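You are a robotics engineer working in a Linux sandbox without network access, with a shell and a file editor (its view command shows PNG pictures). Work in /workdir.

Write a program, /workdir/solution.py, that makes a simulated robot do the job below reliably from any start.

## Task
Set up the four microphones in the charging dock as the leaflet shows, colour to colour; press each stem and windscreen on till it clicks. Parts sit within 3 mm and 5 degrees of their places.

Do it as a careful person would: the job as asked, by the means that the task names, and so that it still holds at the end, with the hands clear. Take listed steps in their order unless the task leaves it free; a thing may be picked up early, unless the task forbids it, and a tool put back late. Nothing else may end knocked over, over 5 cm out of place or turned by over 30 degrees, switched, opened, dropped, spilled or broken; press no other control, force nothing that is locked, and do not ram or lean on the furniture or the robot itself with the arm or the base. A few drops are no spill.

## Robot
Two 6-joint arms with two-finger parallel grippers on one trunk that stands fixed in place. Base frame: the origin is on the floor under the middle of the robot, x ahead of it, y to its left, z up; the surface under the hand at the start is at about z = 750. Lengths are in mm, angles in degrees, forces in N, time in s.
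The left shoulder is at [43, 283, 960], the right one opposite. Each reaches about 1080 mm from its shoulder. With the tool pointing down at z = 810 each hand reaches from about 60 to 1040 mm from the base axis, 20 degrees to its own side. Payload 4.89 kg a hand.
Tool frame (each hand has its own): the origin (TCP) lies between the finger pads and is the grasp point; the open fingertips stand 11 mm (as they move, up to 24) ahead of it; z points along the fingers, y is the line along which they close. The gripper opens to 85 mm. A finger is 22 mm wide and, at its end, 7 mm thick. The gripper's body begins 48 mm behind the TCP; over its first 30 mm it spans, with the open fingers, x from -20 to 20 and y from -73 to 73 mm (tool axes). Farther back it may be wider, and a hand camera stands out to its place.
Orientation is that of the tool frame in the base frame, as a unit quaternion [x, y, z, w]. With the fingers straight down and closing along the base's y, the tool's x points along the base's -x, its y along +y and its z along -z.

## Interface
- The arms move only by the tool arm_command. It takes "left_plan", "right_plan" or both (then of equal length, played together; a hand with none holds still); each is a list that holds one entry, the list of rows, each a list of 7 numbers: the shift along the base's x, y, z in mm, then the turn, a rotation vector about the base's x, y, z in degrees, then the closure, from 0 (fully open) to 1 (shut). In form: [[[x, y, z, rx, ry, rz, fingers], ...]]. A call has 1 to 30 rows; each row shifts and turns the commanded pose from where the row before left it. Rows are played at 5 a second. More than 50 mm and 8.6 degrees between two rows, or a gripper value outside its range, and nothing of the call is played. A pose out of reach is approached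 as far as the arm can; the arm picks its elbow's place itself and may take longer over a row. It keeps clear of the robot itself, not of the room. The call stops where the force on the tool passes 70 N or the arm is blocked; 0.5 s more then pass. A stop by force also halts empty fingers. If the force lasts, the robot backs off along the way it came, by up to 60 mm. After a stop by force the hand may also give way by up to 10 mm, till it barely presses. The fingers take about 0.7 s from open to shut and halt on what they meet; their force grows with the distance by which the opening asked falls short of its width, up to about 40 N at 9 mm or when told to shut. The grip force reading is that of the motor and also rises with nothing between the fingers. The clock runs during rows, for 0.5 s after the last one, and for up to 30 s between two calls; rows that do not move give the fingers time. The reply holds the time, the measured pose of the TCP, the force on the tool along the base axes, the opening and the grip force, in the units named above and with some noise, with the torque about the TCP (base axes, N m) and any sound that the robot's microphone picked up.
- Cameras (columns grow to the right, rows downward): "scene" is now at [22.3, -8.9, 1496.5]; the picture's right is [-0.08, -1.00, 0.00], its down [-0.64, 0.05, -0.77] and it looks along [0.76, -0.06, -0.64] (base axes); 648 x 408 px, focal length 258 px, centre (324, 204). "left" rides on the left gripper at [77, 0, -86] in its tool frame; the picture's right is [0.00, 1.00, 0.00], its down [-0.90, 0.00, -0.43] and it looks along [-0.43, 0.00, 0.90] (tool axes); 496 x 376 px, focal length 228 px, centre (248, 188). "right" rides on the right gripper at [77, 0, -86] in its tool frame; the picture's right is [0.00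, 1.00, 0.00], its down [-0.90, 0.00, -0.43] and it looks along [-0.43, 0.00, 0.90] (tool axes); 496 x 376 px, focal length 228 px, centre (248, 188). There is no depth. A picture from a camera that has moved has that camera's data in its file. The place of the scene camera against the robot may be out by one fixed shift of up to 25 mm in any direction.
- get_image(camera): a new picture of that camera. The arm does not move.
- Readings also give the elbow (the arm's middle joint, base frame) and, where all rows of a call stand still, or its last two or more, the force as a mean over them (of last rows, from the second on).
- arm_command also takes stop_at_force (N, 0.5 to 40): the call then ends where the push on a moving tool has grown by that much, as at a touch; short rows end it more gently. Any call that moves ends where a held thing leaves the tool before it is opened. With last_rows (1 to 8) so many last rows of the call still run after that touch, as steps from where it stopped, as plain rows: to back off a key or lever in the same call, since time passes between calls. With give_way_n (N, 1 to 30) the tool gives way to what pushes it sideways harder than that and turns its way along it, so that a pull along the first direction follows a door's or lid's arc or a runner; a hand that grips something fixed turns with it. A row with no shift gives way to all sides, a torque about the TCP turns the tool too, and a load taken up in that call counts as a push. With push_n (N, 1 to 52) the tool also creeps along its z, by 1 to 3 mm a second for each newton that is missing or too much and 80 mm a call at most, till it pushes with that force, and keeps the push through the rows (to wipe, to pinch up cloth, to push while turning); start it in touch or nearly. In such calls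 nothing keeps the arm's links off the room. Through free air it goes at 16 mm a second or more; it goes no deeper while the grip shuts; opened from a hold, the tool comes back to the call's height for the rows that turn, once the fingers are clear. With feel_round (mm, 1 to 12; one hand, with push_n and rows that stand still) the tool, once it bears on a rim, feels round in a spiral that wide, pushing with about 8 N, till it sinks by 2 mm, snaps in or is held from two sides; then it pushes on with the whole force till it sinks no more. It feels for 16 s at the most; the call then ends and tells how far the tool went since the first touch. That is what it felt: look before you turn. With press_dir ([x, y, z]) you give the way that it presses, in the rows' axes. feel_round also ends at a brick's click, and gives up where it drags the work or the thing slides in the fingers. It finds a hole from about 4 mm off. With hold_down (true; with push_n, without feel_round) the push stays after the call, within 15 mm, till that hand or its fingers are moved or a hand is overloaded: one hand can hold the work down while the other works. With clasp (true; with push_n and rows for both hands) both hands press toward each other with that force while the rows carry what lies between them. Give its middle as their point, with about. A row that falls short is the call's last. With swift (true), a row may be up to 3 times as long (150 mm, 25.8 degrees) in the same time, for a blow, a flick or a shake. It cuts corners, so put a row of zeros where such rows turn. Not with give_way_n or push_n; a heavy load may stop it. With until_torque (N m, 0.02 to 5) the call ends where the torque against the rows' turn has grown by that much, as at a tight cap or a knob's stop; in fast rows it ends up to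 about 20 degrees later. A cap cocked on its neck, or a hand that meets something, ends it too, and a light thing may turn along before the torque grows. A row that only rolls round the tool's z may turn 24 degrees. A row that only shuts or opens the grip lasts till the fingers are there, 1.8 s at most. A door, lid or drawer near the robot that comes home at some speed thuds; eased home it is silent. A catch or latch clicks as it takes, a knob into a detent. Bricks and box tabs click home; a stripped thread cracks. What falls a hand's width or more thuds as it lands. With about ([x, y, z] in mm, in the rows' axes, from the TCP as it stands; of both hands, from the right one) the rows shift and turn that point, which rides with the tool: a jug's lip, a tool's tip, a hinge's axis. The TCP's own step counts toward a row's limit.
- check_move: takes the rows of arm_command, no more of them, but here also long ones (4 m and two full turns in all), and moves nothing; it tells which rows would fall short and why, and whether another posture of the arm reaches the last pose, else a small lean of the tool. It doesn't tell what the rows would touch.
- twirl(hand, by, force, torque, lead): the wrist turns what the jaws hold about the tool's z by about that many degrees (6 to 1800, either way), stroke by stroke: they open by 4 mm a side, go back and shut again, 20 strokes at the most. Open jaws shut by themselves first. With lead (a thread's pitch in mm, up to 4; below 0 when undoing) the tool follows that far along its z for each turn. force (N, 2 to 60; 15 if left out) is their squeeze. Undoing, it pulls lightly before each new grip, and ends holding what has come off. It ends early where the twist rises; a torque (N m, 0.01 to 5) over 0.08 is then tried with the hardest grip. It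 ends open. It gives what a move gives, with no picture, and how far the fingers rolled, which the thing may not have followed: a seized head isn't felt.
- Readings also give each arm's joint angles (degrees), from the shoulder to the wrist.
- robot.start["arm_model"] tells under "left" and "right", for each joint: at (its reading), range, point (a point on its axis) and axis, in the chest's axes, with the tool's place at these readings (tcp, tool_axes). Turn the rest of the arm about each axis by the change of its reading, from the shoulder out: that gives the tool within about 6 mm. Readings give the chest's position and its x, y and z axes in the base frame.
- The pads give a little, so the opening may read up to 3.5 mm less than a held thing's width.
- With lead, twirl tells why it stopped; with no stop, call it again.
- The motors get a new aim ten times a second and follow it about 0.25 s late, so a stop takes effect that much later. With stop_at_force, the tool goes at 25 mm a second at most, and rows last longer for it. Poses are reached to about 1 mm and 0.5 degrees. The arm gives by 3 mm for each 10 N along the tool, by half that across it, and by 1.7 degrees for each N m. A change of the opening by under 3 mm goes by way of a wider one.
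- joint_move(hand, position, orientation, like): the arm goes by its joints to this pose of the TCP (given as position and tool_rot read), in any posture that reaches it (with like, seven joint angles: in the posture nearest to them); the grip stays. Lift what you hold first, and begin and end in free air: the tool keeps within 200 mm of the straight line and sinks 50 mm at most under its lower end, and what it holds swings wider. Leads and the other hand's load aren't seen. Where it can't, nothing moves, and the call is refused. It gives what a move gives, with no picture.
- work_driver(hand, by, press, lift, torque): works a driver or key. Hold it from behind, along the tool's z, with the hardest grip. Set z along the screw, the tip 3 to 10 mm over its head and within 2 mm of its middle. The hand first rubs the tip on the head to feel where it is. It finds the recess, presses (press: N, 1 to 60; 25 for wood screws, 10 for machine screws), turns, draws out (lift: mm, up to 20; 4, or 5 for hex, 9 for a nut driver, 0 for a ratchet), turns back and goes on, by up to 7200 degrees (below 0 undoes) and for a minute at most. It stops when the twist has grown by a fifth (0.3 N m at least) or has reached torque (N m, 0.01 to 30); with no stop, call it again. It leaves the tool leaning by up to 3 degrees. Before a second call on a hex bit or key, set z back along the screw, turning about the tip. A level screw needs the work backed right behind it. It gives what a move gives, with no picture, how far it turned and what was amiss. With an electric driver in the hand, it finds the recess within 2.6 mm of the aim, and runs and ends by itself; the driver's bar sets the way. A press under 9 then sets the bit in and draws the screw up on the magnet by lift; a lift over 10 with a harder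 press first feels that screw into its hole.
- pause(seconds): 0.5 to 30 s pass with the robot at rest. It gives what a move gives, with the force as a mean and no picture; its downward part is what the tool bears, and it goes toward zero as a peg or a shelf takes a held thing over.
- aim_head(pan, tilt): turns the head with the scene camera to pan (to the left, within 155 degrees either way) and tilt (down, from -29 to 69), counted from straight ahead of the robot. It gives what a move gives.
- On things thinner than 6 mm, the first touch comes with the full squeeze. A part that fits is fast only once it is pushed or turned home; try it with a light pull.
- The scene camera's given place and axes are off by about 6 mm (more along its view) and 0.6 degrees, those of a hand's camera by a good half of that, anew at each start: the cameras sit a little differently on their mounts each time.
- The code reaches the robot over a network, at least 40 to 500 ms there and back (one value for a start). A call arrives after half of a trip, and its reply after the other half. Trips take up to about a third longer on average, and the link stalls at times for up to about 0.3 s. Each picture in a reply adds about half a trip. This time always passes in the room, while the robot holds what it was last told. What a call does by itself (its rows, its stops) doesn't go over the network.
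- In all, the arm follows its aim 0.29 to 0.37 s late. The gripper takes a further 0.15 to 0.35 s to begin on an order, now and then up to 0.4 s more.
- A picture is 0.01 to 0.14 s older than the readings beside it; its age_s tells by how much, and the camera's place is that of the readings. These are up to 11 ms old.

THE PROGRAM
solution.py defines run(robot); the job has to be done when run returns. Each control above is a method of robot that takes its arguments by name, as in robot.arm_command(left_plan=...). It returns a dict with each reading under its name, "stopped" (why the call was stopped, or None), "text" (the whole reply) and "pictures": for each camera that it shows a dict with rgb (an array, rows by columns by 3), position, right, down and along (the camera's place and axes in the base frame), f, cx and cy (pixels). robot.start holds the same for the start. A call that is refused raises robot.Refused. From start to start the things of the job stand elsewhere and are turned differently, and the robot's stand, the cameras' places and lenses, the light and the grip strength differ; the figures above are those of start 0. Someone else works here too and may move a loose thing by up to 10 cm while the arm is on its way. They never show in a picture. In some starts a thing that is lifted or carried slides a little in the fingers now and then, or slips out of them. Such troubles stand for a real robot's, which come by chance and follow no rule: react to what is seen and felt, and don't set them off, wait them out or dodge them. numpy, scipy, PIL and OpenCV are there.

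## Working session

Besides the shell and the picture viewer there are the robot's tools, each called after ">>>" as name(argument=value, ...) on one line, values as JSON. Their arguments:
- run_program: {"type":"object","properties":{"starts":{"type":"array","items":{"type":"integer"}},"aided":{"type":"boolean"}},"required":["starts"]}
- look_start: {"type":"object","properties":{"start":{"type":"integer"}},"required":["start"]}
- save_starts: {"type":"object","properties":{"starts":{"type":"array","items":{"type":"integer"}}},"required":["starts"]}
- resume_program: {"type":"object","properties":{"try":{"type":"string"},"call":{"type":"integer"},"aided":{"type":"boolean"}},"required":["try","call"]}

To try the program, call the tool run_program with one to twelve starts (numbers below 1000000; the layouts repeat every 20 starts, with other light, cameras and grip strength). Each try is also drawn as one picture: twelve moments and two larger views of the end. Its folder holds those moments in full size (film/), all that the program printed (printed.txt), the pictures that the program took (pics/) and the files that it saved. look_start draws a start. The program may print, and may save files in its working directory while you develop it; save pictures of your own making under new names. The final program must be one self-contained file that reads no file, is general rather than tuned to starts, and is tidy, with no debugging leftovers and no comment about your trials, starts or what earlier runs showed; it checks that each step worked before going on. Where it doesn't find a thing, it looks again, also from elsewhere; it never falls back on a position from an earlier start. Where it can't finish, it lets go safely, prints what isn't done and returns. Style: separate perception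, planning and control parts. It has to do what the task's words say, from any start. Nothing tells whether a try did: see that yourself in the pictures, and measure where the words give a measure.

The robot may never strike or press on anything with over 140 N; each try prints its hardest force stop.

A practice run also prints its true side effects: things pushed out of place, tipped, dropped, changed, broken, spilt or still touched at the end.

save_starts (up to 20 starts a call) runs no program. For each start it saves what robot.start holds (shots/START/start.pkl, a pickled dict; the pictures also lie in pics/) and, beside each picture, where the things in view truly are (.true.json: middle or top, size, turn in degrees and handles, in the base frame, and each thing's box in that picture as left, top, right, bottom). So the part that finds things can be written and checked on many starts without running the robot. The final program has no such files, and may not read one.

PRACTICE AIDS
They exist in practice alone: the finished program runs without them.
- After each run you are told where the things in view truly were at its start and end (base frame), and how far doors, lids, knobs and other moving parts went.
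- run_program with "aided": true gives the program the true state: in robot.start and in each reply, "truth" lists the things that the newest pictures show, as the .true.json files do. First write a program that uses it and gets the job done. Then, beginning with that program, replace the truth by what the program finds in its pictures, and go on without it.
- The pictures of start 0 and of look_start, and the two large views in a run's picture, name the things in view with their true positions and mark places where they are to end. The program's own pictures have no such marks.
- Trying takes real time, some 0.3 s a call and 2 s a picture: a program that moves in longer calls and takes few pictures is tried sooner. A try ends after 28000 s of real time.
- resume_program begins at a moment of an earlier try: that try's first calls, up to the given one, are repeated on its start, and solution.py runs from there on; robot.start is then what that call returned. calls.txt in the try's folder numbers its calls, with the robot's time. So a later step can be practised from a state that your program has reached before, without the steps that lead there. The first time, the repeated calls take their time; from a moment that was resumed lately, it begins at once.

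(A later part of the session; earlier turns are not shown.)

```bash
cd /workdir && cat dev/debug.py && cat dev/sum.py && cat dev/t_plan.py && ls runs dev && du -sh runs && df -h . | tail -1
```

```text
# ---- development wrapper ----
import pickle as _pk, time as _tm
_run, _fit, _View = run, fit, View
_N = {'pic': 0, 'fit': 0, 'truth': None, 'call': 0}
class _Spy:
    def __init__(s, r): s.r = r; s.start = r.start; s.Refused = r.Refused
    def __getattr__(s, name):
        f = getattr(s.r, name)
        def g(**kw):
            o = f(**kw); _N['call'] += 1
            if o.get('truth'): _N['truth'] = o['truth']
            if name == 'get_image':
                _N['pic'] += 1; o['pictures'][kw['camera']]['n'] = _N['call']
                return o
            h = 'left' if 'left_plan' in kw else 'right'
            h = kw.get('hand', h)
            rows = np.array(kw.get(h + '_plan', [[[0] * 7]])[0])
            extra = [l for l in o['text'].split('\n') if not l.startswith(('time', 'left_', 'right_', 'chest', 'head', 'left joints', 'right joints', 'stopped', 'heard'))]
            print(f"   [{_N['call']}] t{o.get('time')} {h[0]} {len(rows)}r d{rows[:, :3].sum(0).round(1)}", {k: v for k, v in kw.items() if 'plan' not in k} or '',
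                  'at', o.get(h + '_position'), 'F', o.get(h + '_force'), 'w', o.get(h + '_grip_width'), o.get(h + '_grasp_force'), ('STOP ' + o['stopped'].split('; the commanded')[0].replace('the force on the tool changed by as much as was asked', 'touch')) if o['stopped'] else '', extra or '',
                  ('HEARD', o['heard']) if o.get('heard') else '')
            return o
        return g
class View(_View):
    def __init__(s, picture, camera, opening):
        super().__init__(picture, camera, opening)
        s.n = picture.get('n', 0); s.raw = picture['rgb']
        _pk.dump(dict(picture=picture, stated=camera.stated, mount=camera.mount, opening=opening, truth=_N['truth']), open(f'v{s.n:03d}.pkl', 'wb'))
def _near(thing, pose):
    if not _N['truth'] or thing.kind == 'dock': return ''
    c = apply(pose, PART_BOXES[thing.kind][0])
    T = [t for t in _N['truth'] if thing.kind in t['name']]
    if not T: return ''
    t = min(T, key=lambda t: np.linalg.norm(c - t['centre']))
    return f"truth {t['centre']} yaw {t['yaw']} tilt {t['tilt']} err {(c - t['centre']).round(1)}"
def fit(thing, views, others=(), doubt=UPRIGHT, reaches=NARROW, frame=None, calibrate=False):
    kw = dict(doubt=doubt, reaches=reaches, frame=frame, calibrate=calibrate)
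    r = _fit(thing, views, others, **kw)
    if _N.get('quiet'): return r
    if (r.support > 0.45 or len(others)) and (len(views) < 2 or calibrate or r.support < 0.7):
        print(f"   fit {thing} v{[v.n for v in views]} s{r.support:.2f} n{r.count} at {r.pose[:3, 3].round(1)} yaw {yaw_of(r.pose):.1f} tilt {tilt_of(r.pose):.1f} moved {(r.pose - thing.pose)[:3, 3].round(1)}", _near(thing, r.pose), 'pred', _near(thing, thing.pose).split('err')[-1])
    if kw.get('calibrate'):
        d = inverse(views[0].camera.stated) @ views[0].camera.mount
        print('   mount', d[:3, 3].round(2), Rotation.from_matrix(d[:3, :3]).as_rotvec(degrees=True).round(2), 'in tool', views[0].camera.mount[:3, 3].round(2))
    if len(others) and len(views) < 2 or kw.get('calibrate'):
        _pk.dump(dict(kind=thing.kind, colour=thing.colour, start=thing.pose, pose=r.pose, views=[v.n for v in views], mount=views[0].camera.mount, kw=kw,
                  others=[(o.kind, o.colour, o.pose) for o in others if o.pieces is not thing.pieces]), open(f"f{views[-1].n:03d}_{thing.kind}_{thing.colour}{'_w' if reaches is WIDE else ''}.pkl", 'wb'))
    return r
_search = search
def search(kind, colour, views, *a):
    _N['quiet'] = True; t = _tm.process_time()
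    F = _search(kind, colour, views, *a); _N['quiet'] = False
    print(f"   search {kind} {colour} v{[v.n for v in views]} {_tm.process_time() - t:.1f}s:", [f"{p.pose[:3, 3].round(1)} y{yaw_of(p.pose):.0f} t{tilt_of(p.pose):.0f} {_near(p, p.pose)}" for p in F])
    return F
def _loud(name):
    f = getattr(Job, name)
    def g(s, *a):
        d = [f"{x.hand} h{x.grip.hold.height} w{x.grip.hold.width} lean {np.degrees(np.arcsin(-x.grip.pose[0, 2] if abs(x.grip.pose[0, 2]) > abs(x.grip.pose[1, 2]) else x.grip.pose[1, 2])):.0f} short {x.grip.short:.1f} m{x.merit:.1f}" if isinstance(x, Transfer) else x.name if isinstance(x, Hand) else (x[:3, 3] if x.ndim == 2 else x).round() if isinstance(x, np.ndarray) else str(x) for x in a]
        print('==', name, *d)
        _pk.dump((s.scene.dock and s.scene.dock.pose, s.scene.colours, s.scene.leaflet, s.scene.trays, [(p.kind, p.colour, p.pose, p.done) for p in s.scene.parts], {n: (h.camera.stated, h.camera.mount) for n, h in s.hands.items()}), open(f"s{_N['call']:03d}.pkl", 'wb'))
        return f(s, *a)
    setattr(Job, name, g)
for _n in ('install', 'relay', 'recover', 'sweep', 'set_down'): _loud(_n)
_plan = plan_transfer
def plan_transfer(*a):
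    t = _tm.process_time(); r = _plan(*a)
    if r is None or _tm.process_time() - t > 5: print('   plan', a[2], r is not None, round(_tm.process_time() - t, 1), 's')
    return r
def run(robot):
    t = _tm.process_time()
    try:
        _run(_Spy(robot))
    finally:
        print('cpu', round(_tm.process_time() - t, 1)); print('-' * 2600)
"""short summary of runs: messages that are not routine"""
import sys,re
for run in sys.argv[1:]:
    L=open(run+'/printed.txt').read().split('\n'); t=[l for l in L if l.startswith('   [')]
    print('#',run,t[-1].split()[1] if t else '',sum("'snap'" in l for l in L),'snaps'); cur=''
    for l in L:
        if l.startswith('== install'): cur=l
        odd=(l and not l.startswith((' ','==','---'))) or l.startswith(('== relay','== recover','== set_down','   plan')) or 'feel_round' in l or ('STOP' in l and 'touch' not in l) or ('HEARD' in l and 'snap' not in l)
        if odd:
            if cur and not l.startswith(('All','cpu','Not done')): print('  ',cur); cur=''
            print('    ',l.strip()[:230])
import sys,pickle,json,time,glob; sys.path.insert(0,'dev')
from lib import *
def world(i):
    st=pickle.load(open(f'shots/{i}/start.pkl','rb')); th={}
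    for f in glob.glob(f'shots/{i}/pics/*.true.json'):
        for t in json.load(open(f))['things']: th[(t['name'],tuple(t['centre']))]=t
    sc=Scene(); sc.colours=['red','blue','green','yellow']; sc.surveyed=True
    d={1:(806,-185),10:(756,-185),12:(806,-35),14:(806,-135),17:(806,115)}.get(i%20,(806,-85))
    sc.dock=Thing('dock',None,pose_of([*d,772]),dock_pieces(sc.colours))
    for kind,cols in dict(base='blue yellow red green',battery='yellow green blue red',stem='green red yellow blue',windscreen='yellow green blue red').items():
        L=[th[k] for k in sorted(th) if kind in k[0]]
        for c,t in zip(cols.split(),L): sc.parts.append(Thing(kind,c,pose_of([*t['centre'][:2],t['foot_top_z'][0]],t['yaw']+90)))
    sc.place_trays()
    return st,sc
def describe(g,arms,p,seat,sc,depth):
    arm=arms[g.hand]; a=p.pose@g.pick; b=raised(seat@g.spin@g.pick,g.grip.short)
    ch=Checker(arm,sc.obstacles([p]),g.grip.hold.width,(p.kind,inverse(g.pick)))
    w=route(ch,raised(a,LIFT),raised(b,depth+HOVER-g.grip.short)); A=arm.coordinates(a); B=arm.coordinates(b)
    e=Checker(arm,sc.obstacles(),g.grip.hold.opening); w0=route(e,tool_pose((480,arm.side*480,1090)),raised(a,APPROACH))
    return f"{g.hand[0]}{-B[4]:.0f} h{g.grip.hold.height:.0f}w{g.grip.hold.width:.0f} {A[3]:.0f}>{B[3]:.0f} m{g.merit:.1f} r{len(w)}c{ch.gaps(w).min():.0f}"+(f" a{e.gaps(w0).min():.0f}" if w0 else ' NOAPPROACH')
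if __name__=='__main__':
  for i in map(int,sys.argv[1:]):
    st,sc=world(i); arms={h:Arm(h,st) for h in HANDS}; t=time.time(); print(i,len(sc.trays))
    for kind in KINDS:
        out=[]; how=HANDLING[kind]
        for c in sc.colours[::-1]:
            p=sc.part(kind,c); seat=sc.seat(kind,c); g=plan_transfer(sc,arms,p,seat,how.depth)
            if g: out.append(c[0]+':'+describe(g,arms,p,seat,sc,how.depth))
            else: out.append(c[0]+':'+('RELAY' if plan_relay(sc,arms,p,seat) else 'NONE'))
            p.pose=seat
        print('  ',kind[:4],' | '.join(out))
    print('   t',round(time.time()-t,1))
dev:
base.py
core0.py
debug.py
lib.py
m_base.py
m_bat.py
m_dock.py
m_small.py
m_small2.py
odd.py
ov.py
sheet.py
show.py
sol_009.py
src_v1
sum.py
t_fits.py
t_kin.py
t_plan.py
t_search.py
track.py
tri.py
util.py

runs:
002_start1
003_start0
004_start0
004_start5
005_start0
006_start2
006_start4
006_start6
006_start7
008_start0
008_start1
008_start10
008_start17
008_start2
008_start7
009_start2
009_start4
583M	runs
/dev/vda        252G  2.1G   80G   3% /
```

```bash
cd /workdir && grep -v '^-*$' runs/009_start4/printed.txt | sed -n 1,140p | cut -c1-220
```

```text
   [1] t3.2 l 12r d[-56.6 317.8  50.2]  at [480.5, 480.5, 1089.5] F [0.3, -0.2, -0.3] w 85.2 0.0   
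   [2] t6.1 r 10r d[ 64.3 212.3 -87.5]  at [724.0, -79.5, 999.0] F [-0.6, 0.0, 0.5] w 85.2 0.1   
   fit dock v[3] s0.97 n689 at [813.5 -88.  771.8] yaw -0.0 tilt 0.0 moved [-0.1 -0.4 -0.2]  pred 
   [4] t8.8 r 6r d[ 42.5 -48.7  -7.2]  at [765.4, -128.4, 991.3] F [0.6, 0.2, 0.6] w 85.2 0.0   
   [6] t13.8 r 17r d[  -0.2 -107.1    5.3]  at [766.7, -236.1, 999.3] F [0.6, 0.5, -0.9] w 85.2 0.1   
   [8] t20.5 r 25r d[26.4 88.9 -7.7]  at [793.3, -147.1, 989.4] F [-0.1, -0.6, -0.4] w 85.2 0.2   
   [10] t25.1 r 16r d[-228.7   18.4   14.5]  at [564.3, -127.9, 1004.4] F [-0.2, 0.4, 0.3] w 85.2 0.0   
   [12] t29.1 r 13r d[221.7   0.6 -11.9]  at [784.1, -127.3, 991.3] F [-0.3, 0.3, -0.3] w 85.2 0.0   
   fit dock v[5, 7, 9, 11, 13] s0.99 n3427 at [806.7 -85.3 771.7] yaw -0.2 tilt 0.1 moved [-6.8  2.7 -0.1]  pred 
   mount [ 3.27 -4.8  -3.39] [ 0.28 -0.12  0.08] in tool [ 82.59   3.97 -86.79]
   [14] t34.0 r 16r d[-304.6 -352.5   98.5]  at [480.1, -481.1, 1089.5] F [-0.4, -0.8, 1.2] w 85.2 0.0   
   [15] t38.7 l 19r d[ 279.3 -526.   -99.1]  at [757.7, -46.0, 989.5] F [-0.6, -0.1, 0.6] w 85.2 0.0   
   [17] t43.6 l 17r d[ -0.  108.3   5.8]  at [759.9, 61.2, 997.3] F [-0.2, -0.6, -0.2] w 85.2 0.0   
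   [19] t50.2 l 25r d[ 28.1 -87.8  -7.1]  at [786.5, -25.0, 989.6] F [-1.2, 0.2, 0.8] w 85.2 0.0   
   [21] t54.8 l 16r d[-228.6  -20.4   13.3]  at [558.3, -46.2, 1003.3] F [0.7, 0.2, -1.0] w 85.2 0.0   
   [23] t58.5 l 12r d[186.5  19.  -15.4]  at [746.9, -25.8, 987.8] F [-0.1, 0.6, -0.2] w 85.2 0.0   
   fit dock v[16, 18, 20, 22, 24] s0.99 n3503 at [806.4 -85.2 773.1] yaw 0.0 tilt 0.0 moved [-0.3  0.1  1.4]  pred 
   mount [-1.55  2.47  4.96] [-0.08  0.21 -0.4 ] in tool [ 72.53  -0.95 -83.8 ]
== sweep [806. 155. 773.]
   [25] t62.8 l 12r d[ 44.5 238.9   8.2]  at [790.6, 212.4, 995.4] F [-0.7, 0.3, -0.5] w 85.2 0.0   
   [27] t66.8 l 13r d[ -3.4 -48.    7.6]  at [787.0, 164.8, 1003.0] F [0.2, 0.8, 0.4] w 85.2 0.0   
   [29] t70.6 l 12r d[-170.   -42.7  -15.8]  at [617.4, 122.6, 987.5] F [0.6, -0.8, 0.2] w 85.2 0.0   
   [31] t75.1 l 15r d[167.5 -23.6   8.2]  at [785.4, 98.6, 995.9] F [-0.6, -0.2, -0.7] w 85.2 0.1   
   search base red v[26, 28, 30, 32] 1.0s: []
   search base blue v[26, 28, 30, 32] 0.9s: []
   search base green v[26, 28, 30, 32] 1.1s: []
   search base yellow v[26, 28, 30, 32] 1.3s: []
   search stem red v[26, 28, 30, 32] 1.6s: ['[754.4 115.1 773.1] y43 t0 truth [754.0, 115.0, 860.0] yaw -94.0 tilt 0 err [0.4 0.  1.6]']
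   search stem blue v[26, 28, 30, 32] 1.3s: ['[910.2 105.7 773.1] y-19 t0 truth [910.0, 105.0, 860.0] yaw -94.0 tilt 0 err [0.1 0.8 1.6]']
   search stem green v[26, 28, 30, 32] 1.7s: ['[676.6 120.1 773. ] y11 t0 truth [676.0, 120.0, 860.0] yaw -94.0 tilt 0 err [0.5 0.1 1.5]']
   search stem yellow v[26, 28, 30, 32] 1.7s: ['[832.2 110.5 773.1] y24 t0 truth [832.0, 110.0, 860.0] yaw -94.0 tilt 0 err [0.2 0.5 1.6]']
   search windscreen red v[26, 28, 30, 32] 0.3s: ['[912.6 146.5 771.1] y-123 t0 truth [912.0, 146.0, 790.0] yaw -94.0 tilt 0 err [0.6 0.5 1.1]']
   search windscreen blue v[26, 28, 30, 32] 0.3s: ['[834.8 151.3 771.1] y81 t0 truth [834.0, 151.0, 790.0] yaw -94.0 tilt 0 err [0.8 0.3 1.1]']
   search windscreen green v[26, 28, 30, 32] 0.3s: ['[756.8 156.1 771. ] y125 t0 truth [757.0, 156.0, 790.0] yaw -94.0 tilt 0 err [-0.2  0.1  1. ]']
   search windscreen yellow v[26, 28, 30, 32] 0.4s: ['[679.1 160.8 771. ] y-17 t0 truth [679.0, 161.0, 790.0] yaw -94.0 tilt 0 err [ 0.1 -0.2  1. ]']
   search battery None v[26, 28, 30, 32] 3.2s: ['[681.8 206.9 771. ] y176 t0 truth [682.0, 207.0, 790.0] yaw -94.0 tilt 0 err [-0.2 -0.1  1. ]', '[838.  197.3 770.9] y-3 t0 truth [837.0, 197.0, 790.0] yaw -94.0 tilt 0 er
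== sweep [ 807. -325.  773.]
   [33] t95.3 l 17r d[-306.1  381.1   95.3]  at [479.1, 478.9, 1090.7] F [-0.6, 0.0, 0.8] w 85.2 0.1   
   [34] t99.0 r 14r d[317.1 109.1 -93.8]  at [798.1, -371.9, 996.5] F [0.4, 0.3, -0.9] w 85.2 0.1   
   [36] t103.0 r 13r d[-0.1 39.7  4.2]  at [797.5, -331.4, 1000.5] F [0.7, 0.3, 0.7] w 85.2 0.2   
   [38] t106.8 r 12r d[-169.8   35.    -7.9]  at [629.8, -298.8, 992.0] F [-0.3, -0.3, -0.3] w 85.2 0.1   
   [40] t111.3 r 15r d[157.4  17.5   3.8]  at [784.1, -280.4, 995.1] F [-0.5, 0.4, 0.1] w 85.2 0.1   
   fit red stem v[35, 37, 39, 41] s0.00 n3 at [755.  113.8 773.1] yaw 43.2 tilt 0.0 moved [ 0.6 -1.3 -0. ] truth [754.0, 115.0, 860.0] yaw -94.0 tilt 0 err [ 1.  -1.2  1.6] pred  [0.4 0.  1.6]
   fit green stem v[35, 37, 39, 41] s0.00 n0 at [676.6 120.1 773. ] yaw 11.0 tilt 0.1 moved [0. 0. 0.] truth [676.0, 120.0, 860.0] yaw -94.0 tilt 0 err [0.5 0.1 1.5] pred  [0.5 0.1 1.5]
   fit blue windscreen v[35, 37, 39, 41] s0.28 n39 at [835.5 151.  771.1] yaw 80.9 tilt 0.0 moved [ 0.7 -0.3 -0. ] truth [834.0, 151.0, 790.0] yaw -94.0 tilt 0 err [1.5 0.  1.1] pred  [0.8 0.3 1.1]
   fit green windscreen v[35, 37, 39, 41] s0.00 n2 at [756.8 156.1 771. ] yaw 125.2 tilt 0.0 moved [0. 0. 0.] truth [757.0, 156.0, 790.0] yaw -94.0 tilt 0 err [-0.2  0.1  1. ] pred  [-0.2  0.1  1. ]
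   fit yellow windscreen v[35, 37, 39, 41] s0.00 n0 at [679.1 160.8 771. ] yaw -17.1 tilt 0.0 moved [0. 0. 0.] truth [679.0, 161.0, 790.0] yaw -94.0 tilt 0 err [ 0.1 -0.2  1. ] pred  [ 0.1 -0.2  1. ]
   fit battery v[35, 37, 39, 41] s0.00 n0 at [681.8 206.9 771. ] yaw 176.5 tilt 0.0 moved [0. 0. 0.] truth [682.0, 207.0, 790.0] yaw -94.0 tilt 0 err [-0.2 -0.1  1. ] pred  [-0.2 -0.1  1. ]
   fit battery v[35, 37, 39, 41] s0.00 n0 at [838.  197.3 770.9] yaw -3.1 tilt 0.0 moved [0. 0. 0.] truth [837.0, 197.0, 790.0] yaw -94.0 tilt 0 err [1.  0.3 0.9] pred  [1.  0.3 0.9]
   fit battery v[35, 37, 39, 41] s0.00 n0 at [760.4 202.  770.7] yaw -3.0 tilt 0.0 moved [0. 0. 0.] truth [759.0, 202.0, 790.0] yaw -94.0 tilt 0 err [1.4 0.  0.7] pred  [1.4 0.  0.7]
   fit red base v[35, 37, 39, 41] s0.07 n435 at [807.9  23.6 765. ] yaw 4.1 tilt 0.1 moved [ 1.5 -0.8  2. ] truth [843.0, -321.0, 787.0] yaw 6.0 tilt 0 err [-35.1 344.6  -5. ] pred  [-36.7 345.3  -7. ]
   fit blue base v[35, 37, 39, 41] s0.08 n630 at [805.1 -49.1 759.9] yaw 0.5 tilt 0.0 moved [-1.3 -0.4 -3.1] truth [843.0, -321.0, 787.0] yaw 6.0 tilt 0 err [-37.9 271.9 -10.1] pred  [-36.6 272.3  -6.9]
   fit green base v[35, 37, 39, 41] s0.07 n714 at [ 804.9 -126.1  773.2] yaw -5.6 tilt 0.2 moved [-1.5 -4.4 10.1] truth [843.0, -321.0, 787.0] yaw 6.0 tilt 0 err [-38.2 194.9   3.2] pred  [-36.6 199.3  -6.9]
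   fit yellow base v[35, 37, 39, 41] s0.08 n1051 at [ 804.3 -199.2  768.3] yaw 0.5 tilt 0.0 moved [-2.2 -4.5  5.2] truth [843.0, -321.0, 787.0] yaw 6.0 tilt 0 err [-38.7 121.8  -1.7] pred  [-36.5 126.3  -6.9]
   search base red v[35, 37, 39, 41] 1.3s: ['[ 843.3 -321.1  770.7] y96 t0 truth [843.0, -321.0, 787.0] yaw 6.0 tilt 0 err [ 0.3 -0.1  0.7]']
   search base blue v[35, 37, 39, 41] 1.3s: ['[ 688.6 -338.   770.3] y96 t0 truth [688.0, -339.0, 787.0] yaw 6.0 tilt 0 err [0.6 1.  0.3]']
   search base green v[35, 37, 39, 41] 1.1s: ['[ 920.7 -312.7  770.6] y96 t0 truth [920.0, -312.0, 787.0] yaw 6.0 tilt 0 err [ 0.7 -0.7  0.6]']
   search base yellow v[35, 37, 39, 41] 2.0s: ['[ 765.9 -329.5  770.7] y96 t0 truth [765.0, -330.0, 787.0] yaw 6.0 tilt 0 err [0.9 0.4 0.7]']
== install yellow base yellow right h25 w50 lean 0 short 0.0 m5.6
   [42] t121.0 r 3r d[0. 0. 0.]  at [784.0, -280.5, 995.1] F [0.0, -0.1, 0.0] w 62.0 0.1   
   [43] t127.1 r 26r d[ -18.1  -49.1 -145.7]  at [766.8, -329.1, 851.6] F [-0.4, 0.6, -0.5] w 62.0 0.1   
   fit yellow base v[44] s1.00 n507 at [ 765.5 -330.   770.5] yaw 96.3 tilt 0.2 moved [-0.4 -0.4 -0.2] truth [765.0, -330.0, 787.0] yaw 6.0 tilt 0 err [0.5 0.1 0.5] pred  [0.9 0.4 0.7]
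   [45] t129.3 r 4r d[ -2.4  -1.3 -22.2]  at [764.3, -329.5, 828.8] F [-0.8, 0.2, -0.2] w 62.0 0.1   
   [46] t130.6 r 2r d[ 0.9 -0.3  0.3]  at [765.6, -329.4, 828.8] F [-0.1, -0.6, -0.1] w 62.5 0.1   
   [47] t132.9 r 7r d[  0.    0.  -21.6] {'stop_at_force': 8} at [765.9, -329.6, 808.5] F [-0.3, -0.5, -0.6] w 62.4 0.1   
   [48] t134.9 r 3r d[0. 0. 0.]  at [765.9, -329.7, 808.7] F [-0.1, -0.5, -0.6] w 50.0 22.6   
   [49] t137.2 r 7r d[ 0.  0. 52.]  at [766.2, -329.9, 860.1] F [-0.3, 0.1, -1.6] w 50.0 21.9   
   [50] t142.7 r 19r d[ 40.5 134.8 -34.9]  at [805.5, -194.8, 824.6] F [0.2, 0.7, -1.6] w 50.0 21.8   
   fit yellow base v[51] s0.97 n583 at [ 805.8 -194.   786.5] yaw -0.1 tilt 0.2 moved [ 0.2  0.6 -0.1] truth [806.0, -195.0, 803.0] yaw -90.0 tilt 0 err [-0.3  0.9  0.5] pred  [-0.4  0.4  0.7]
   fit dock v[51] s0.95 n858 at [806.5 -85.2 772.3] yaw -0.2 tilt 0.2 moved [ 0.1 -0.  -0.8]  pred 
   [52] t144.7 r 3r d[  0.5  -0.5 -10.9]  at [807.3, -195.3, 813.7] F [0.5, -0.2, -2.4] w 50.0 22.0   
   [53] t146.0 r 2r d[-1.  -0.2  0.1]  at [806.2, -195.2, 814.0] F [-0.4, 0.2, -2.4] w 50.0 22.3   
   [54] t148.5 r 9r d[  0.    0.  -18.1] {'stop_at_force': 6} at [805.6, -195.3, 800.7] F [-0.5, 1.1, -1.4] w 50.0 21.6 STOP stopped in row 8 (right hand): touch  
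   [55] t150.4 r 3r d[0. 0. 0.]  at [805.6, -195.3, 800.8] F [-0.4, 0.6, -0.6] w 61.4 0.0   
   [56] t152.5 r 6r d[ 0.  0. 42.]  at [805.3, -195.3, 842.5] F [0.3, 0.5, -0.1] w 61.4 0.0   
   fit yellow base v[57] s1.00 n506 at [ 805.4 -195.   762.7] yaw -0.2 tilt 0.4 moved [-0.7 -0.3  0.1] truth [806.0, -195.0, 779.0] yaw -90.0 tilt 0 err [-0.5  0.1  0.7] pred  [0.1 0.3 0.7]
== install green base green right h25 w50 lean 0 short 0.0 m5.6
   [58] t155.2 r 3r d[0. 0. 0.]  at [805.3, -195.3, 842.4] F [0.6, -0.2, -0.2] w 61.4 0.1   
   [59] t160.3 r 19r d[ 115.4 -117.4    7. ]  at [920.1, -313.1, 850.4] F [0.3, -0.5, 0.2] w 61.4 0.0   
   fit green base v[60] s0.98 n505 at [ 920.4 -312.8  770.3] yaw 96.3 tilt 0.3 moved [-0.2 -0.1 -0.3] truth [920.0, -312.0, 787.0] yaw 6.0 tilt 0 err [ 0.5 -0.7  0.3] pred  [ 0.7 -0.7  0.6]
   [61] t162.4 r 4r d[ -0.7   0.3 -21.3]  at [919.4, -311.5, 829.2] F [-0.5, 0.0, 1.0] w 61.4 0.0   
   [62] t163.7 r 2r d[ 0.9 -0.8 -0.1]  at [920.2, -312.6, 829.1] F [-0.2, -0.5, 0.4] w 61.4 0.0   
   [63] t166.0 r 7r d[  0.    0.  -22.1] {'stop_at_force': 8} at [921.4, -312.7, 806.5] F [-0.2, 0.6, 0.1] w 61.4 0.1   
   [64] t168.0 r 3r d[0. 0. 0.]  at [921.9, -312.7, 806.6] F [1.3, 0.3, 1.1] w 50.1 21.3   
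   [65] t170.3 r 7r d[ 0.  0. 52.]  at [921.7, -312.6, 858.0] F [-0.3, 0.5, -2.3] w 50.1 22.3   
   [66] t175.7 r 19r d[-115.6  190.1  -35.4]  at [806.8, -123.5, 824.9] F [0.2, -0.6, -1.4] w 50.1 21.8   
   fit green base v[67] s0.94 n586 at [ 807.  -123.   789.1] yaw -0.2 tilt 0.3 moved [-0.   0.2  0.2] truth [807.0, -124.0, 805.0] yaw -90.0 tilt 0 err [0.1 1.1 1.1] pred  [0.2 0.9 1. ]
   fit dock v[67] s0.96 n1098 at [806.6 -84.5 772.1] yaw -0.2 tilt 0.2 moved [ 0.1  0.7 -0.2]  pred 
   [68] t177.8 r 3r d[ -0.7   1.8 -14. ]  at [805.6, -121.1, 810.7] F [0.3, 0.1, -1.6] w 50.1 21.4   
   [69] t179.1 r 2r d[ 0.5 -0.7  0.4]  at [805.7, -122.4, 809.7] F [0.2, 0.9, -1.8] w 50.1 22.5   
   [70] t180.4 r 2r d[0.4 0.4 1.2]  at [805.5, -121.3, 811.3] F [0.4, -0.4, -2.7] w 50.1 22.1   
   [71] t181.7 r 2r d[ 0.5 -0.5 -0.1]  at [806.4, -122.4, 810.5] F [0.5, 0.0, -1.8] w 50.1 21.6   
   [72] t183.3 r 8r d[  0.    0.  -17.3] {'stop_at_force': 6} at [806.4, -122.2, 805.8] F [-1.4, -0.2, -2.0] w 50.1 21.8 STOP stopped in row 4 (right hand): touch  
   [73] t189.4 r 3r d[0. 0. 0.] {'push_n': 10, 'feel_round': 4, 'press_dir': [0, 0, -1]} at [804.3, -122.3, 798.6] F [0.4, -0.4, -1.7] w 50.1 21.6 STOP stopped in row 3 (right hand): it sank and bears again, or is held f
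   [74] t191.3 r 3r d[0. 0. 0.]  at [804.4, -122.1, 798.8] F [0.2, -0.2, -0.2] w 61.9 0.1   
   [75] t193.4 r 6r d[ 0.  0. 42.]  at [804.4, -122.3, 840.5] F [-0.1, 0.2, -0.4] w 61.9 0.1   
   fit green base v[76] s0.99 n511 at [ 805.1 -121.6  762.5] yaw -0.3 tilt 0.2 moved [-1.3 -0.5  0.4] truth [805.0, -122.0, 779.0] yaw -90.0 tilt 0 err [0.2 0.5 0.5] pred  [1.4 1.  0.2]
== install blue base blue right h25 w50 lean 0 short 0.0 m5.6
   [77] t196.1 r 3r d[0. 0. 0.]  at [804.3, -122.3, 840.4] F [-0.1, 0.1, 0.2] w 61.9 0.0   
   [78] t201.1 r 19r d[-115.7 -215.7    8.7]  at [688.3, -338.0, 849.7] F [-0.1, 0.3, -0.4] w 61.9 0.1   
   fit blue base v[79] s0.99 n509 at [ 688.1 -338.6  770.1] yaw 96.2 tilt 0.3 moved [-0.5 -0.6 -0.3] truth [688.0, -339.0, 787.0] yaw 6.0 tilt 0 err [0.  0.5 0.1] pred  [0.6 1.  0.3]
   [80] t203.3 r 4r d[ -1.5  -0.6 -20.8]  at [687.5, -338.9, 828.2] F [0.6, -0.1, 0.1] w 61.9 0.0   
   [81] t204.6 r 2r d[0.4 0.4 0.5]  at [687.7, -337.9, 829.0] F [0.5, -0.4, -0.1] w 61.9 0.0   
   [82] t205.9 r 2r d[ 0.3 -0.4 -0.1]  at [687.7, -337.9, 829.0] F [0.4, 0.1, 0.6] w 61.9 0.0   
   [83] t207.2 r 2r d[ 0.3 -0.4 -0.1]  at [688.6, -339.1, 828.9] F [0.2, -0.3, -0.6] w 61.9 0.0   
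   [84] t209.4 r 7r d[  0.    0.  -22.1] {'stop_at_force': 8} at [688.3, -339.6, 806.7] F [-0.3, 0.5, 0.2] w 61.9 0.0   
   [85] t211.7 r 3r d[0. 0. 0.]  at [688.3, -339.6, 806.8] F [0.1, -0.6, -0.9] w 49.9 21.5   
   [86] t214.1 r 7r d[ 0.  0. 52.]  at [688.2, -338.6, 858.0] F [-0.5, -0.3, -1.8] w 49.9 21.5   
   [87] t219.5 r 19r d[117.2 290.5 -35.4]  at [805.7, -48.6, 823.1] F [-0.1, -0.6, -1.7] w 49.9 21.6   
   fit blue base v[88] s0.97 n581 at [806.7 -48.2 787. ] yaw -0.0 tilt 0.5 moved [-0.2  0.9  0.2] truth [807.0, -49.0, 804.0] yaw -90.0 tilt 0 err [-0.2  0.9  0. ] pred  [ 0.   0.  -0.2]
   fit dock v[88] s0.95 n1004 at [805.8 -84.9 771.9] yaw -0.2 tilt 0.2 moved [-0.7 -0.3 -0.1]  pred 
   [89] t221.5 r 3r d[ -1.   -0.4 -12.1]  at [804.2, -48.4, 812.0] F [-1.1, -0.3, -0.9] w 49.9 21.8   
   [90] t222.8 r 2r d[ 0.5 -0.9 -0.6]  at [805.2, -48.4, 811.2] F [-0.4, 0.6, -1.9] w 49.9 21.3   
   [91] t224.1 r 2r d[-0.3 -0.9  0. ]  at [805.0, -49.6, 810.8] F [0.3, -0.9, -2.4] w 49.9 22.0   
   [92] t225.7 r 8r d[  0.    0.  -17.5] {'stop_at_force': 6} at [804.2, -49.6, 806.4] F [0.7, 1.1, -2.4] w 49.9 21.6 STOP stopped in row 4 (right hand): touch  
   [93] t243.6 r 3r d[0. 0. 0.] {'push_n': 10, 'feel_round': 4, 'press_dir': [0, 0, -1]} at [807.9, -49.8, 798.0] F [-15.8, -2.8, 8.1] w 49.9 22.2  ['the right tool went since the first touch: [3.8, 0.0, -1.1]'] 
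   [94] t245.9 r 3r d[0. 0. 0.]  at [807.9, -49.8, 798.0] F [0.4, 0.6, 0.6] w 60.5 0.1   
   [95] t248.0 r 6r d[ 0.  0. 42.]  at [810.7, -48.6, 837.6] F [0.1, -0.8, -1.0] w 60.5 0.1   
   fit blue base v[96] s0.98 n527 at [808.  -49.2 762.4] yaw -0.7 tilt 0.2 moved [ 1.9 -0.8  0.5] truth [808.0, -50.0, 779.0] yaw -91.0 tilt 0 err [-0.   0.9  0.4] pred  [-2.   1.6 -0.1]
== install red base red right h25 w50 lean 0 short 0.0 m5.3
   [97] t251.5 r 3r d[0. 0. 0.]  at [810.6, -48.7, 837.5] F [-0.7, -0.4, 0.1] w 63.0 0.1   
   [98] t256.4 r 19r d[  32.7 -272.4   12. ]  at [844.0, -321.6, 847.1] F [-0.9, -0.3, 0.6] w 63.0 0.0   
   fit red base v[99] s1.00 n516 at [ 842.9 -321.3  770.5] yaw 96.3 tilt 0.1 moved [-0.4 -0.2 -0.2] truth [843.0, -321.0, 787.0] yaw 6.0 tilt 0 err [-0.2 -0.3  0.5] pred  [ 0.3 -0.1  0.7]
   [100] t258.4 r 3r d[ -2.   -0.1 -18. ]  at [842.0, -322.4, 830.7] F [-0.8, -0.4, -0.5] w 63.0 0.0   
   [101] t259.7 r 2r d[ 0.7  0.9 -1.2]  at [842.9, -321.5, 829.6] F [-0.7, 0.0, 0.9] w 63.0 0.1   
   [102] t261.9 r 7r d[  0.    0.  -22.3] {'stop_at_force': 8} at [842.6, -321.4, 806.7] F [0.3, 0.6, 0.2] w 63.0 0.0   
   [103] t264.4 r 3r d[0. 0. 0.]  at [842.7, -321.3, 806.8] F [0.5, 0.2, 2.2] w 50.2 21.8   
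   [104] t266.7 r 7r d[ 0.  0. 52.]  at [842.5, -320.9, 859.5] F [-0.2, 0.5, -2.5] w 50.2 21.7   
   [105] t272.4 r 20r d[-36.4 345.8 -37.5]  at [805.3, 24.7, 821.0] F [-0.7, 0.0, -1.6] w 50.2 21.8   
   fit red base v[106] s0.97 n585 at [806.   25.4 784.4] yaw 0.3 tilt 0.5 moved [ 0.1  1.3 -0.3] truth [806.0, 25.0, 801.0] yaw -90.0 tilt 1 err [-0.2  0.4  0.4] pred  [-0.2 -0.9  0.7]
   fit dock v[106] s0.93 n639 at [806.8 -84.9 772.4] yaw -0.7 tilt 0.3 moved [1.  0.  0.4]  pred 
   [107] t274.1 r 2r d[ 2.3 -0.7 -9.1]  at [807.6, 23.9, 812.5] F [-0.3, 0.4, -2.4] w 50.2 22.3   
   [108] t276.5 r 9r d[  0.    0.  -18.8] {'stop_at_force': 6} at [808.5, 23.7, 798.8] F [1.2, 0.3, -1.3] w 50.2 21.7 STOP stopped in row 8 (right hand): touch  
   [109] t278.4 r 3r d[0. 0. 0.]  at [808.4, 23.7, 799.0] F [-0.4, 0.8, 0.2] w 61.7 0.1   
   [110] t280.5 r 6r d[ 0.  0. 42.]  at [808.5, 25.0, 841.8] F [-0.4, 0.2, 0.1] w 61.7 0.0   
   fit red base v[111] s0.99 n510 at [808.6  24.1 762.5] yaw -0.8 tilt 0.2 moved [ 0.4 -0.5  0.3] truth [809.0, 24.0, 779.0] yaw -91.0 tilt 0 err [-0.3  0.2  0.5] pred  [-0.9  0.6  0.2]
== install battery yellow right h34 w36 lean 0 short 0.0 m5.2
   [112] t283.4 r 3r d[0. 0. 0.]  at [808.4, 25.0, 841.7] F [0.3, -0.5, 0.0] w 45.6 0.1   
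   [113] t289.4 r 22r d[-126.7  181.9   22.5]  at [681.9, 205.3, 862.2] F [-0.7, -0.4, 0.1] w 45.6 0.0   
   fit battery v[114] s0.91 n274 at [681.6 207.7 770.8] yaw 176.8 tilt 0.1 moved [-0.1  0.8 -0.2] truth [682.0, 207.0, 790.0] yaw -94.0 tilt 0 err [-0.4  0.7  0.8] pred  [-0.2 -0.1  1. ]
```

```bash
cd /workdir && grep -v '^-*$' runs/009_start4/printed.txt | grep -n -B12 -A8 '\[196\]' | cut -c1-260; grep -h "stop_at_force': 6" runs/009_start*/printed.txt | cut -c1-200; tail -3 runs/009_start4/printed.txt | cut -c1-100
```

```text
226-   fit yellow stem v[186] s0.97 n172 at [831.2 110.5 773. ] yaw 24.6 tilt 0.2 moved [-1.   0.  -0.1] truth [832.0, 110.0, 861.0] yaw -94.0 tilt 0 err [-1.1  0.7  0.5] pred  [0.2 0.5 0.6]
227-   [187] t449.9 r 4r d[ -1.8   0.8 -20.1]  at [825.6, 110.2, 973.6] F [-0.5, 0.3, -0.6] w 29.9 0.1   
228-   [188] t452.2 r 7r d[  0.    0.  -22.5] {'stop_at_force': 8} at [826.7, 111.4, 950.3] F [-0.5, 1.0, 0.1] w 29.9 0.1   
229-   [189] t454.3 r 3r d[0. 0. 0.]  at [826.7, 111.3, 950.4] F [-0.3, 0.2, 0.5] w 11.5 21.9   
230-   [190] t456.6 r 7r d[ 0.  0. 52.]  at [825.9, 111.1, 1001.9] F [0.3, 0.5, 0.2] w 11.5 21.8   
231-   [191] t460.4 r 14r d[ -26.5 -304.1  -13.6]  at [798.8, -194.7, 988.3] F [0.1, -0.3, -0.3] w 11.5 22.2   
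232-   fit yellow stem v[192] s0.90 n200 at [ 801.3 -196.5  810.9] yaw 14.4 tilt 1.1 moved [ 0.   1.4 -0.3] truth [803.0, -196.0, 899.0] yaw -104.0 tilt 1 err [-1.1  1.1  0.4] pred  [-1.1 -0.8  0.7]
233-   fit yellow stem v[192] s0.93 n198 at [ 802.7 -196.7  811.4] yaw 14.4 tilt 1.3 moved [1.4 1.1 0.3] truth [803.0, -196.0, 899.0] yaw -104.0 tilt 1 err [-1.1  1.1  0.9] pred  [-1.1 -0.8  0.7]
234-   fit yellow base v[192] s1.00 n268 at [ 806.2 -195.4  763. ] yaw -0.8 tilt 0.4 moved [ 0.9 -0.1  0. ] truth [806.0, -196.0, 779.0] yaw -91.0 tilt 0 err [0.3 0.7 1. ] pred  [-0.6  0.8  1. ]
235-   [193] t462.4 r 3r d[  1.6  -1.  -10.9]  at [799.7, -194.5, 978.2] F [-0.3, -0.1, -1.2] w 11.5 21.5   
236-   [194] t463.7 r 2r d[ 0.6 -1.3 -0.5]  at [800.7, -195.9, 977.6] F [1.4, -0.5, 0.3] w 11.5 21.6   
237-   [195] t465.4 r 10r d[  0.   0. -22.] {'stop_at_force': 6} at [801.5, -195.8, 974.3] F [0.3, -0.3, 0.1] w 11.5 22.1 STOP stopped in row 5 (right hand): touch  
238:   [196] t482.9 r 3r d[0. 0. 0.] {'push_n': 10, 'feel_round': 4, 'press_dir': [0, 0, -1]} at [801.2, -196.5, 972.8] F [0.1, -0.2, 6.3] w 11.5 21.9  ['the right tool went since the first touch: [-0.2, -0.8, -1.4]'] 
239-   [197] t484.8 r 5r d[ 0.   0.  15.8]  at [801.3, -195.6, 983.6] F [0.0, -0.1, -1.3] w 11.5 21.9   
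240-   [198] t486.3 r 3r d[-0.9  0.1  5. ]  at [800.3, -195.6, 989.4] F [-0.1, 0.1, -1.1] w 11.5 21.8   
241-   fit yellow stem v[199] s0.92 n199 at [ 803.7 -195.3  812.2] yaw 14.2 tilt 0.3 moved [0.3 0.6 0.5] truth [804.0, -196.0, 901.0] yaw -100.0 tilt 1 err [-0.   1.1 -0.3] pred  [-0.3  0.8 -0.7]
242-   fit yellow base v[199] s0.99 n274 at [ 806.2 -195.4  763. ] yaw -0.7 tilt 0.4 moved [-0. -0.  0.] truth [806.0, -196.0, 779.0] yaw -91.0 tilt 0 err [0.3 0.7 1. ] pred  [0.3 0.7 1. ]
243-   [200] t488.3 r 3r d[ -0.3   0.1 -12.2]  at [800.0, -196.4, 977.3] F [0.7, 0.8, -0.3] w 11.5 21.8   
244-   [201] t489.6 r 2r d[-0.2  0.7 -0.1]  at [800.0, -196.4, 977.5] F [0.3, 1.2, 0.1] w 11.5 22.2   
245-   [202] t490.9 r 2r d[-0.2  0.7 -0.3]  at [800.1, -194.5, 976.4] F [0.1, -1.0, -0.2] w 11.5 21.7   
246-   [203] t492.2 r 2r d[-0.3 -0.8  0.6]  at [799.8, -196.2, 976.8] F [0.0, 0.2, 0.0] w 11.5 21.6   
   [96] t258.3 r 9r d[  0.    0.  -18.6] {'stop_at_force': 6} at [804.5, -195.3, 797.4] F [-0.2, 0.3, 1.2] w 50.0 24.8 STOP stopped in row 8 (right hand): touch  
   [115] t293.6 r 9r d[  0.    0.  -18.3] {'stop_at_force': 6} at [804.6, -121.0, 797.6] F [0.2, -0.1, -2.5] w 50.2 24.2 STOP stopped in row 8 (right hand): touch  
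   [134] t328.2 r 8r d[  0.    0.  -17.9] {'stop_at_force': 6} at [805.5, -48.3, 799.1] F [0.1, -0.3, -2.1] w 50.1 24.6 STOP stopped in row 6 (right hand): touch  
   [152] t366.7 r 9r d[  0.    0.  -18.2] {'stop_at_force': 6} at [804.5, 24.6, 797.8] F [-0.3, 0.3, -1.5] w 49.9 24.7 STOP stopped in row 8 (right hand): touch  
   [166] t399.5 r 14r d[  0.    0.  -34.7] {'stop_at_force': 6} at [835.7, -195.6, 821.8] F [0.2, 0.6, 0.6] w 35.9 24.8 STOP stopped in row 14 (right hand): touch  
   [186] t439.7 r 12r d[  0.   0. -28.] {'stop_at_force': 6} at [831.8, -121.4, 821.5] F [0.5, 0.5, -0.9] w 36.2 24.7   
   [205] t480.6 l 12r d[  0.    0.  -27.8] {'stop_at_force': 6} at [834.7, -47.8, 823.1] F [0.4, -0.4, 1.2] w 14.1 24.8   
   [233] t546.4 l 14r d[  0.    0.  -33.9] {'stop_at_force': 6} at [836.9, 24.4, 824.3] F [-0.2, 0.6, 0.2] w 14.0 24.8 STOP stopped in row 13 (left hand): touch  
   [249] t582.2 r 10r d[  0.    0.  -22.2] {'stop_at_force': 6} at [799.2, -195.6, 961.8] F [-0.2, 0.6, 2.1] w 11.7 25.2 STOP stopped in row 9 (right hand): touch  ('HEARD', 'snap')
   [267] t613.3 r 10r d[  0.    0.  -22.2] {'stop_at_force': 6} at [802.0, -120.9, 961.9] F [0.1, 0.5, 0.4] w 11.6 24.9 STOP stopped in row 9 (right hand): touch  ('HEARD', 'snap')
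   [285] t647.7 l 10r d[  0.    0.  -21.9] {'stop_at_force': 6} at [799.8, -48.4, 961.7] F [0.0, 0.4, 0.9] w 11.6 24.8 STOP stopped in row 9 (left hand): touch  ('HEARD', 'snap')
   [303] t676.6 l 10r d[  0.    0.  -22.6] {'stop_at_force': 6} at [802.8, 24.8, 962.1] F [-0.4, 0.7, 0.1] w 11.7 24.7 STOP stopped in row 9 (left hand): touch  ('HEARD', 'snap')
   [319] t711.8 r 14r d[  0.    0.  -33.6] {'stop_at_force': 6} at [802.2, -195.2, 973.2] F [-0.5, 1.0, 0.2] w 27.8 25.0 STOP stopped in row 13 (right hand): touch  ('HEARD', 'snap')
   [337] t745.3 r 14r d[  0.   0. -34.] {'stop_at_force': 6} at [802.3, -120.7, 972.1] F [-0.6, -0.3, 1.8] w 27.7 24.5 STOP stopped in row 13 (right hand): touch  ('HEARD', 'snap')
   [374] t815.6 l 14r d[  0.    0.  -34.1] {'stop_at_force': 6} at [798.5, -49.2, 963.7] F [-0.5, 0.2, 0.5] w 27.9 25.0 STOP stopped in row 13 (left hand): touch  ('HEARD', 'snap')
   [388] t842.8 l 14r d[  0.    0.  -33.5] {'stop_at_force': 6} at [802.1, 24.4, 973.0] F [-1.4, -0.4, 0.9] w 27.4 24.6 STOP stopped in row 13 (left hand): touch  ('HEARD', 'snap')
   [54] t148.5 r 9r d[  0.    0.  -18.1] {'stop_at_force': 6} at [805.6, -195.3, 800.7] F [-0.5, 1.1, -1.4] w 50.0 21.6 STOP stopped in row 8 (right hand): touch  
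   [72] t183.3 r 8r d[  0.    0.  -17.3] {'stop_at_force': 6} at [806.4, -122.2, 805.8] F [-1.4, -0.2, -2.0] w 50.1 21.8 STOP stopped in row 4 (right hand): touch  
   [92] t225.7 r 8r d[  0.    0.  -17.5] {'stop_at_force': 6} at [804.2, -49.6, 806.4] F [0.7, 1.1, -2.4] w 49.9 21.6 STOP stopped in row 4 (right hand): touch  
   [108] t276.5 r 9r d[  0.    0.  -18.8] {'stop_at_force': 6} at [808.5, 23.7, 798.8] F [1.2, 0.3, -1.3] w 50.2 21.7 STOP stopped in row 8 (right hand): touch  
   [124] t312.0 r 14r d[  0.    0.  -34.2] {'stop_at_force': 6} at [836.9, -196.6, 822.0] F [0.5, 2.1, 1.6] w 36.1 21.4 STOP stopped in row 13 (right hand): touch  
   [145] t355.5 l 14r d[  0.    0.  -34.4] {'stop_at_force': 6} at [830.7, -122.2, 825.1] F [-0.8, -0.4, 1.1] w 36.0 22.2 STOP stopped in row 13 (left hand): touch  
   [160] t389.4 l 12r d[  0.    0.  -28.9] {'stop_at_force': 6} at [838.4, -49.8, 822.8] F [-1.4, 0.6, 2.5] w 36.1 21.9   
   [179] t429.5 l 14r d[  0.    0.  -34.3] {'stop_at_force': 6} at [839.9, 23.0, 822.3] F [0.3, 0.1, 0.5] w 35.9 21.6 STOP stopped in row 12 (left hand): touch  
   [195] t465.4 r 10r d[  0.   0. -22.] {'stop_at_force': 6} at [801.5, -195.8, 974.3] F [0.3, -0.3, 0.1] w 11.5 22.1 STOP stopped in row 5 (right hand): touch  
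   [204] t495.1 r 10r d[  0.    0.  -21.6] {'stop_at_force': 6} at [799.1, -195.6, 959.1] F [-1.9, 0.3, 5.7] w 11.5 21.7   ('HEARD', 'snap')
   [222] t527.5 r 10r d[  0.    0.  -22.8] {'stop_at_force': 6} at [803.4, -122.5, 962.1] F [-0.6, 0.0, 0.6] w 11.5 21.8 STOP stopped in row 9 (right hand): touch  ('HEARD', 'snap')
   [243] t567.1 l 10r d[  0.    0.  -22.6] {'stop_at_force': 6} at [804.0, -50.4, 962.9] F [-0.2, 0.2, -1.6] w 11.4 22.0 STOP stopped in row 9 (left hand): touch  ('HEARD', 'snap')
   [259] t594.3 l 10r d[  0.    0.  -22.6] {'stop_at_force': 6} at [806.0, 23.4, 963.1] F [-0.4, -0.2, 0.7] w 11.5 21.8 STOP stopped in row 9 (left hand): touch  ('HEARD', 'snap')
   [275] t630.2 r 14r d[  0.    0.  -34.4] {'stop_at_force': 6} at [802.6, -195.5, 972.2] F [-0.4, 0.3, -0.1] w 28.0 21.8 STOP stopped in row 13 (right hand): touch  ('HEARD', 'snap')
   [293] t664.8 r 14r d[  0.    0.  -33.2] {'stop_at_force': 6} at [802.1, -122.7, 973.0] F [-0.8, -0.2, 0.6] w 27.6 22.0 STOP stopped in row 13 (right hand): touch  ('HEARD', 'snap')
   [313] t704.2 l 14r d[  0.    0.  -34.3] {'stop_at_force': 6} at [802.3, -49.8, 972.5] F [-0.9, 1.1, 0.5] w 28.1 22.1 STOP stopped in row 13 (left hand): touch  ('HEARD', 'snap')
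   [333] t740.0 l 14r d[  0.    0.  -33.1] {'stop_at_force': 6} at [804.0, 23.2, 965.2] F [-1.7, 0.7, 0.4] w 27.7 21.7 STOP stopped in row 12 (left hand): touch  ('HEARD', 'snap')
All four microphones are set up.
cpu 48.6
----------------------------------------------------------------------------------------------------
```

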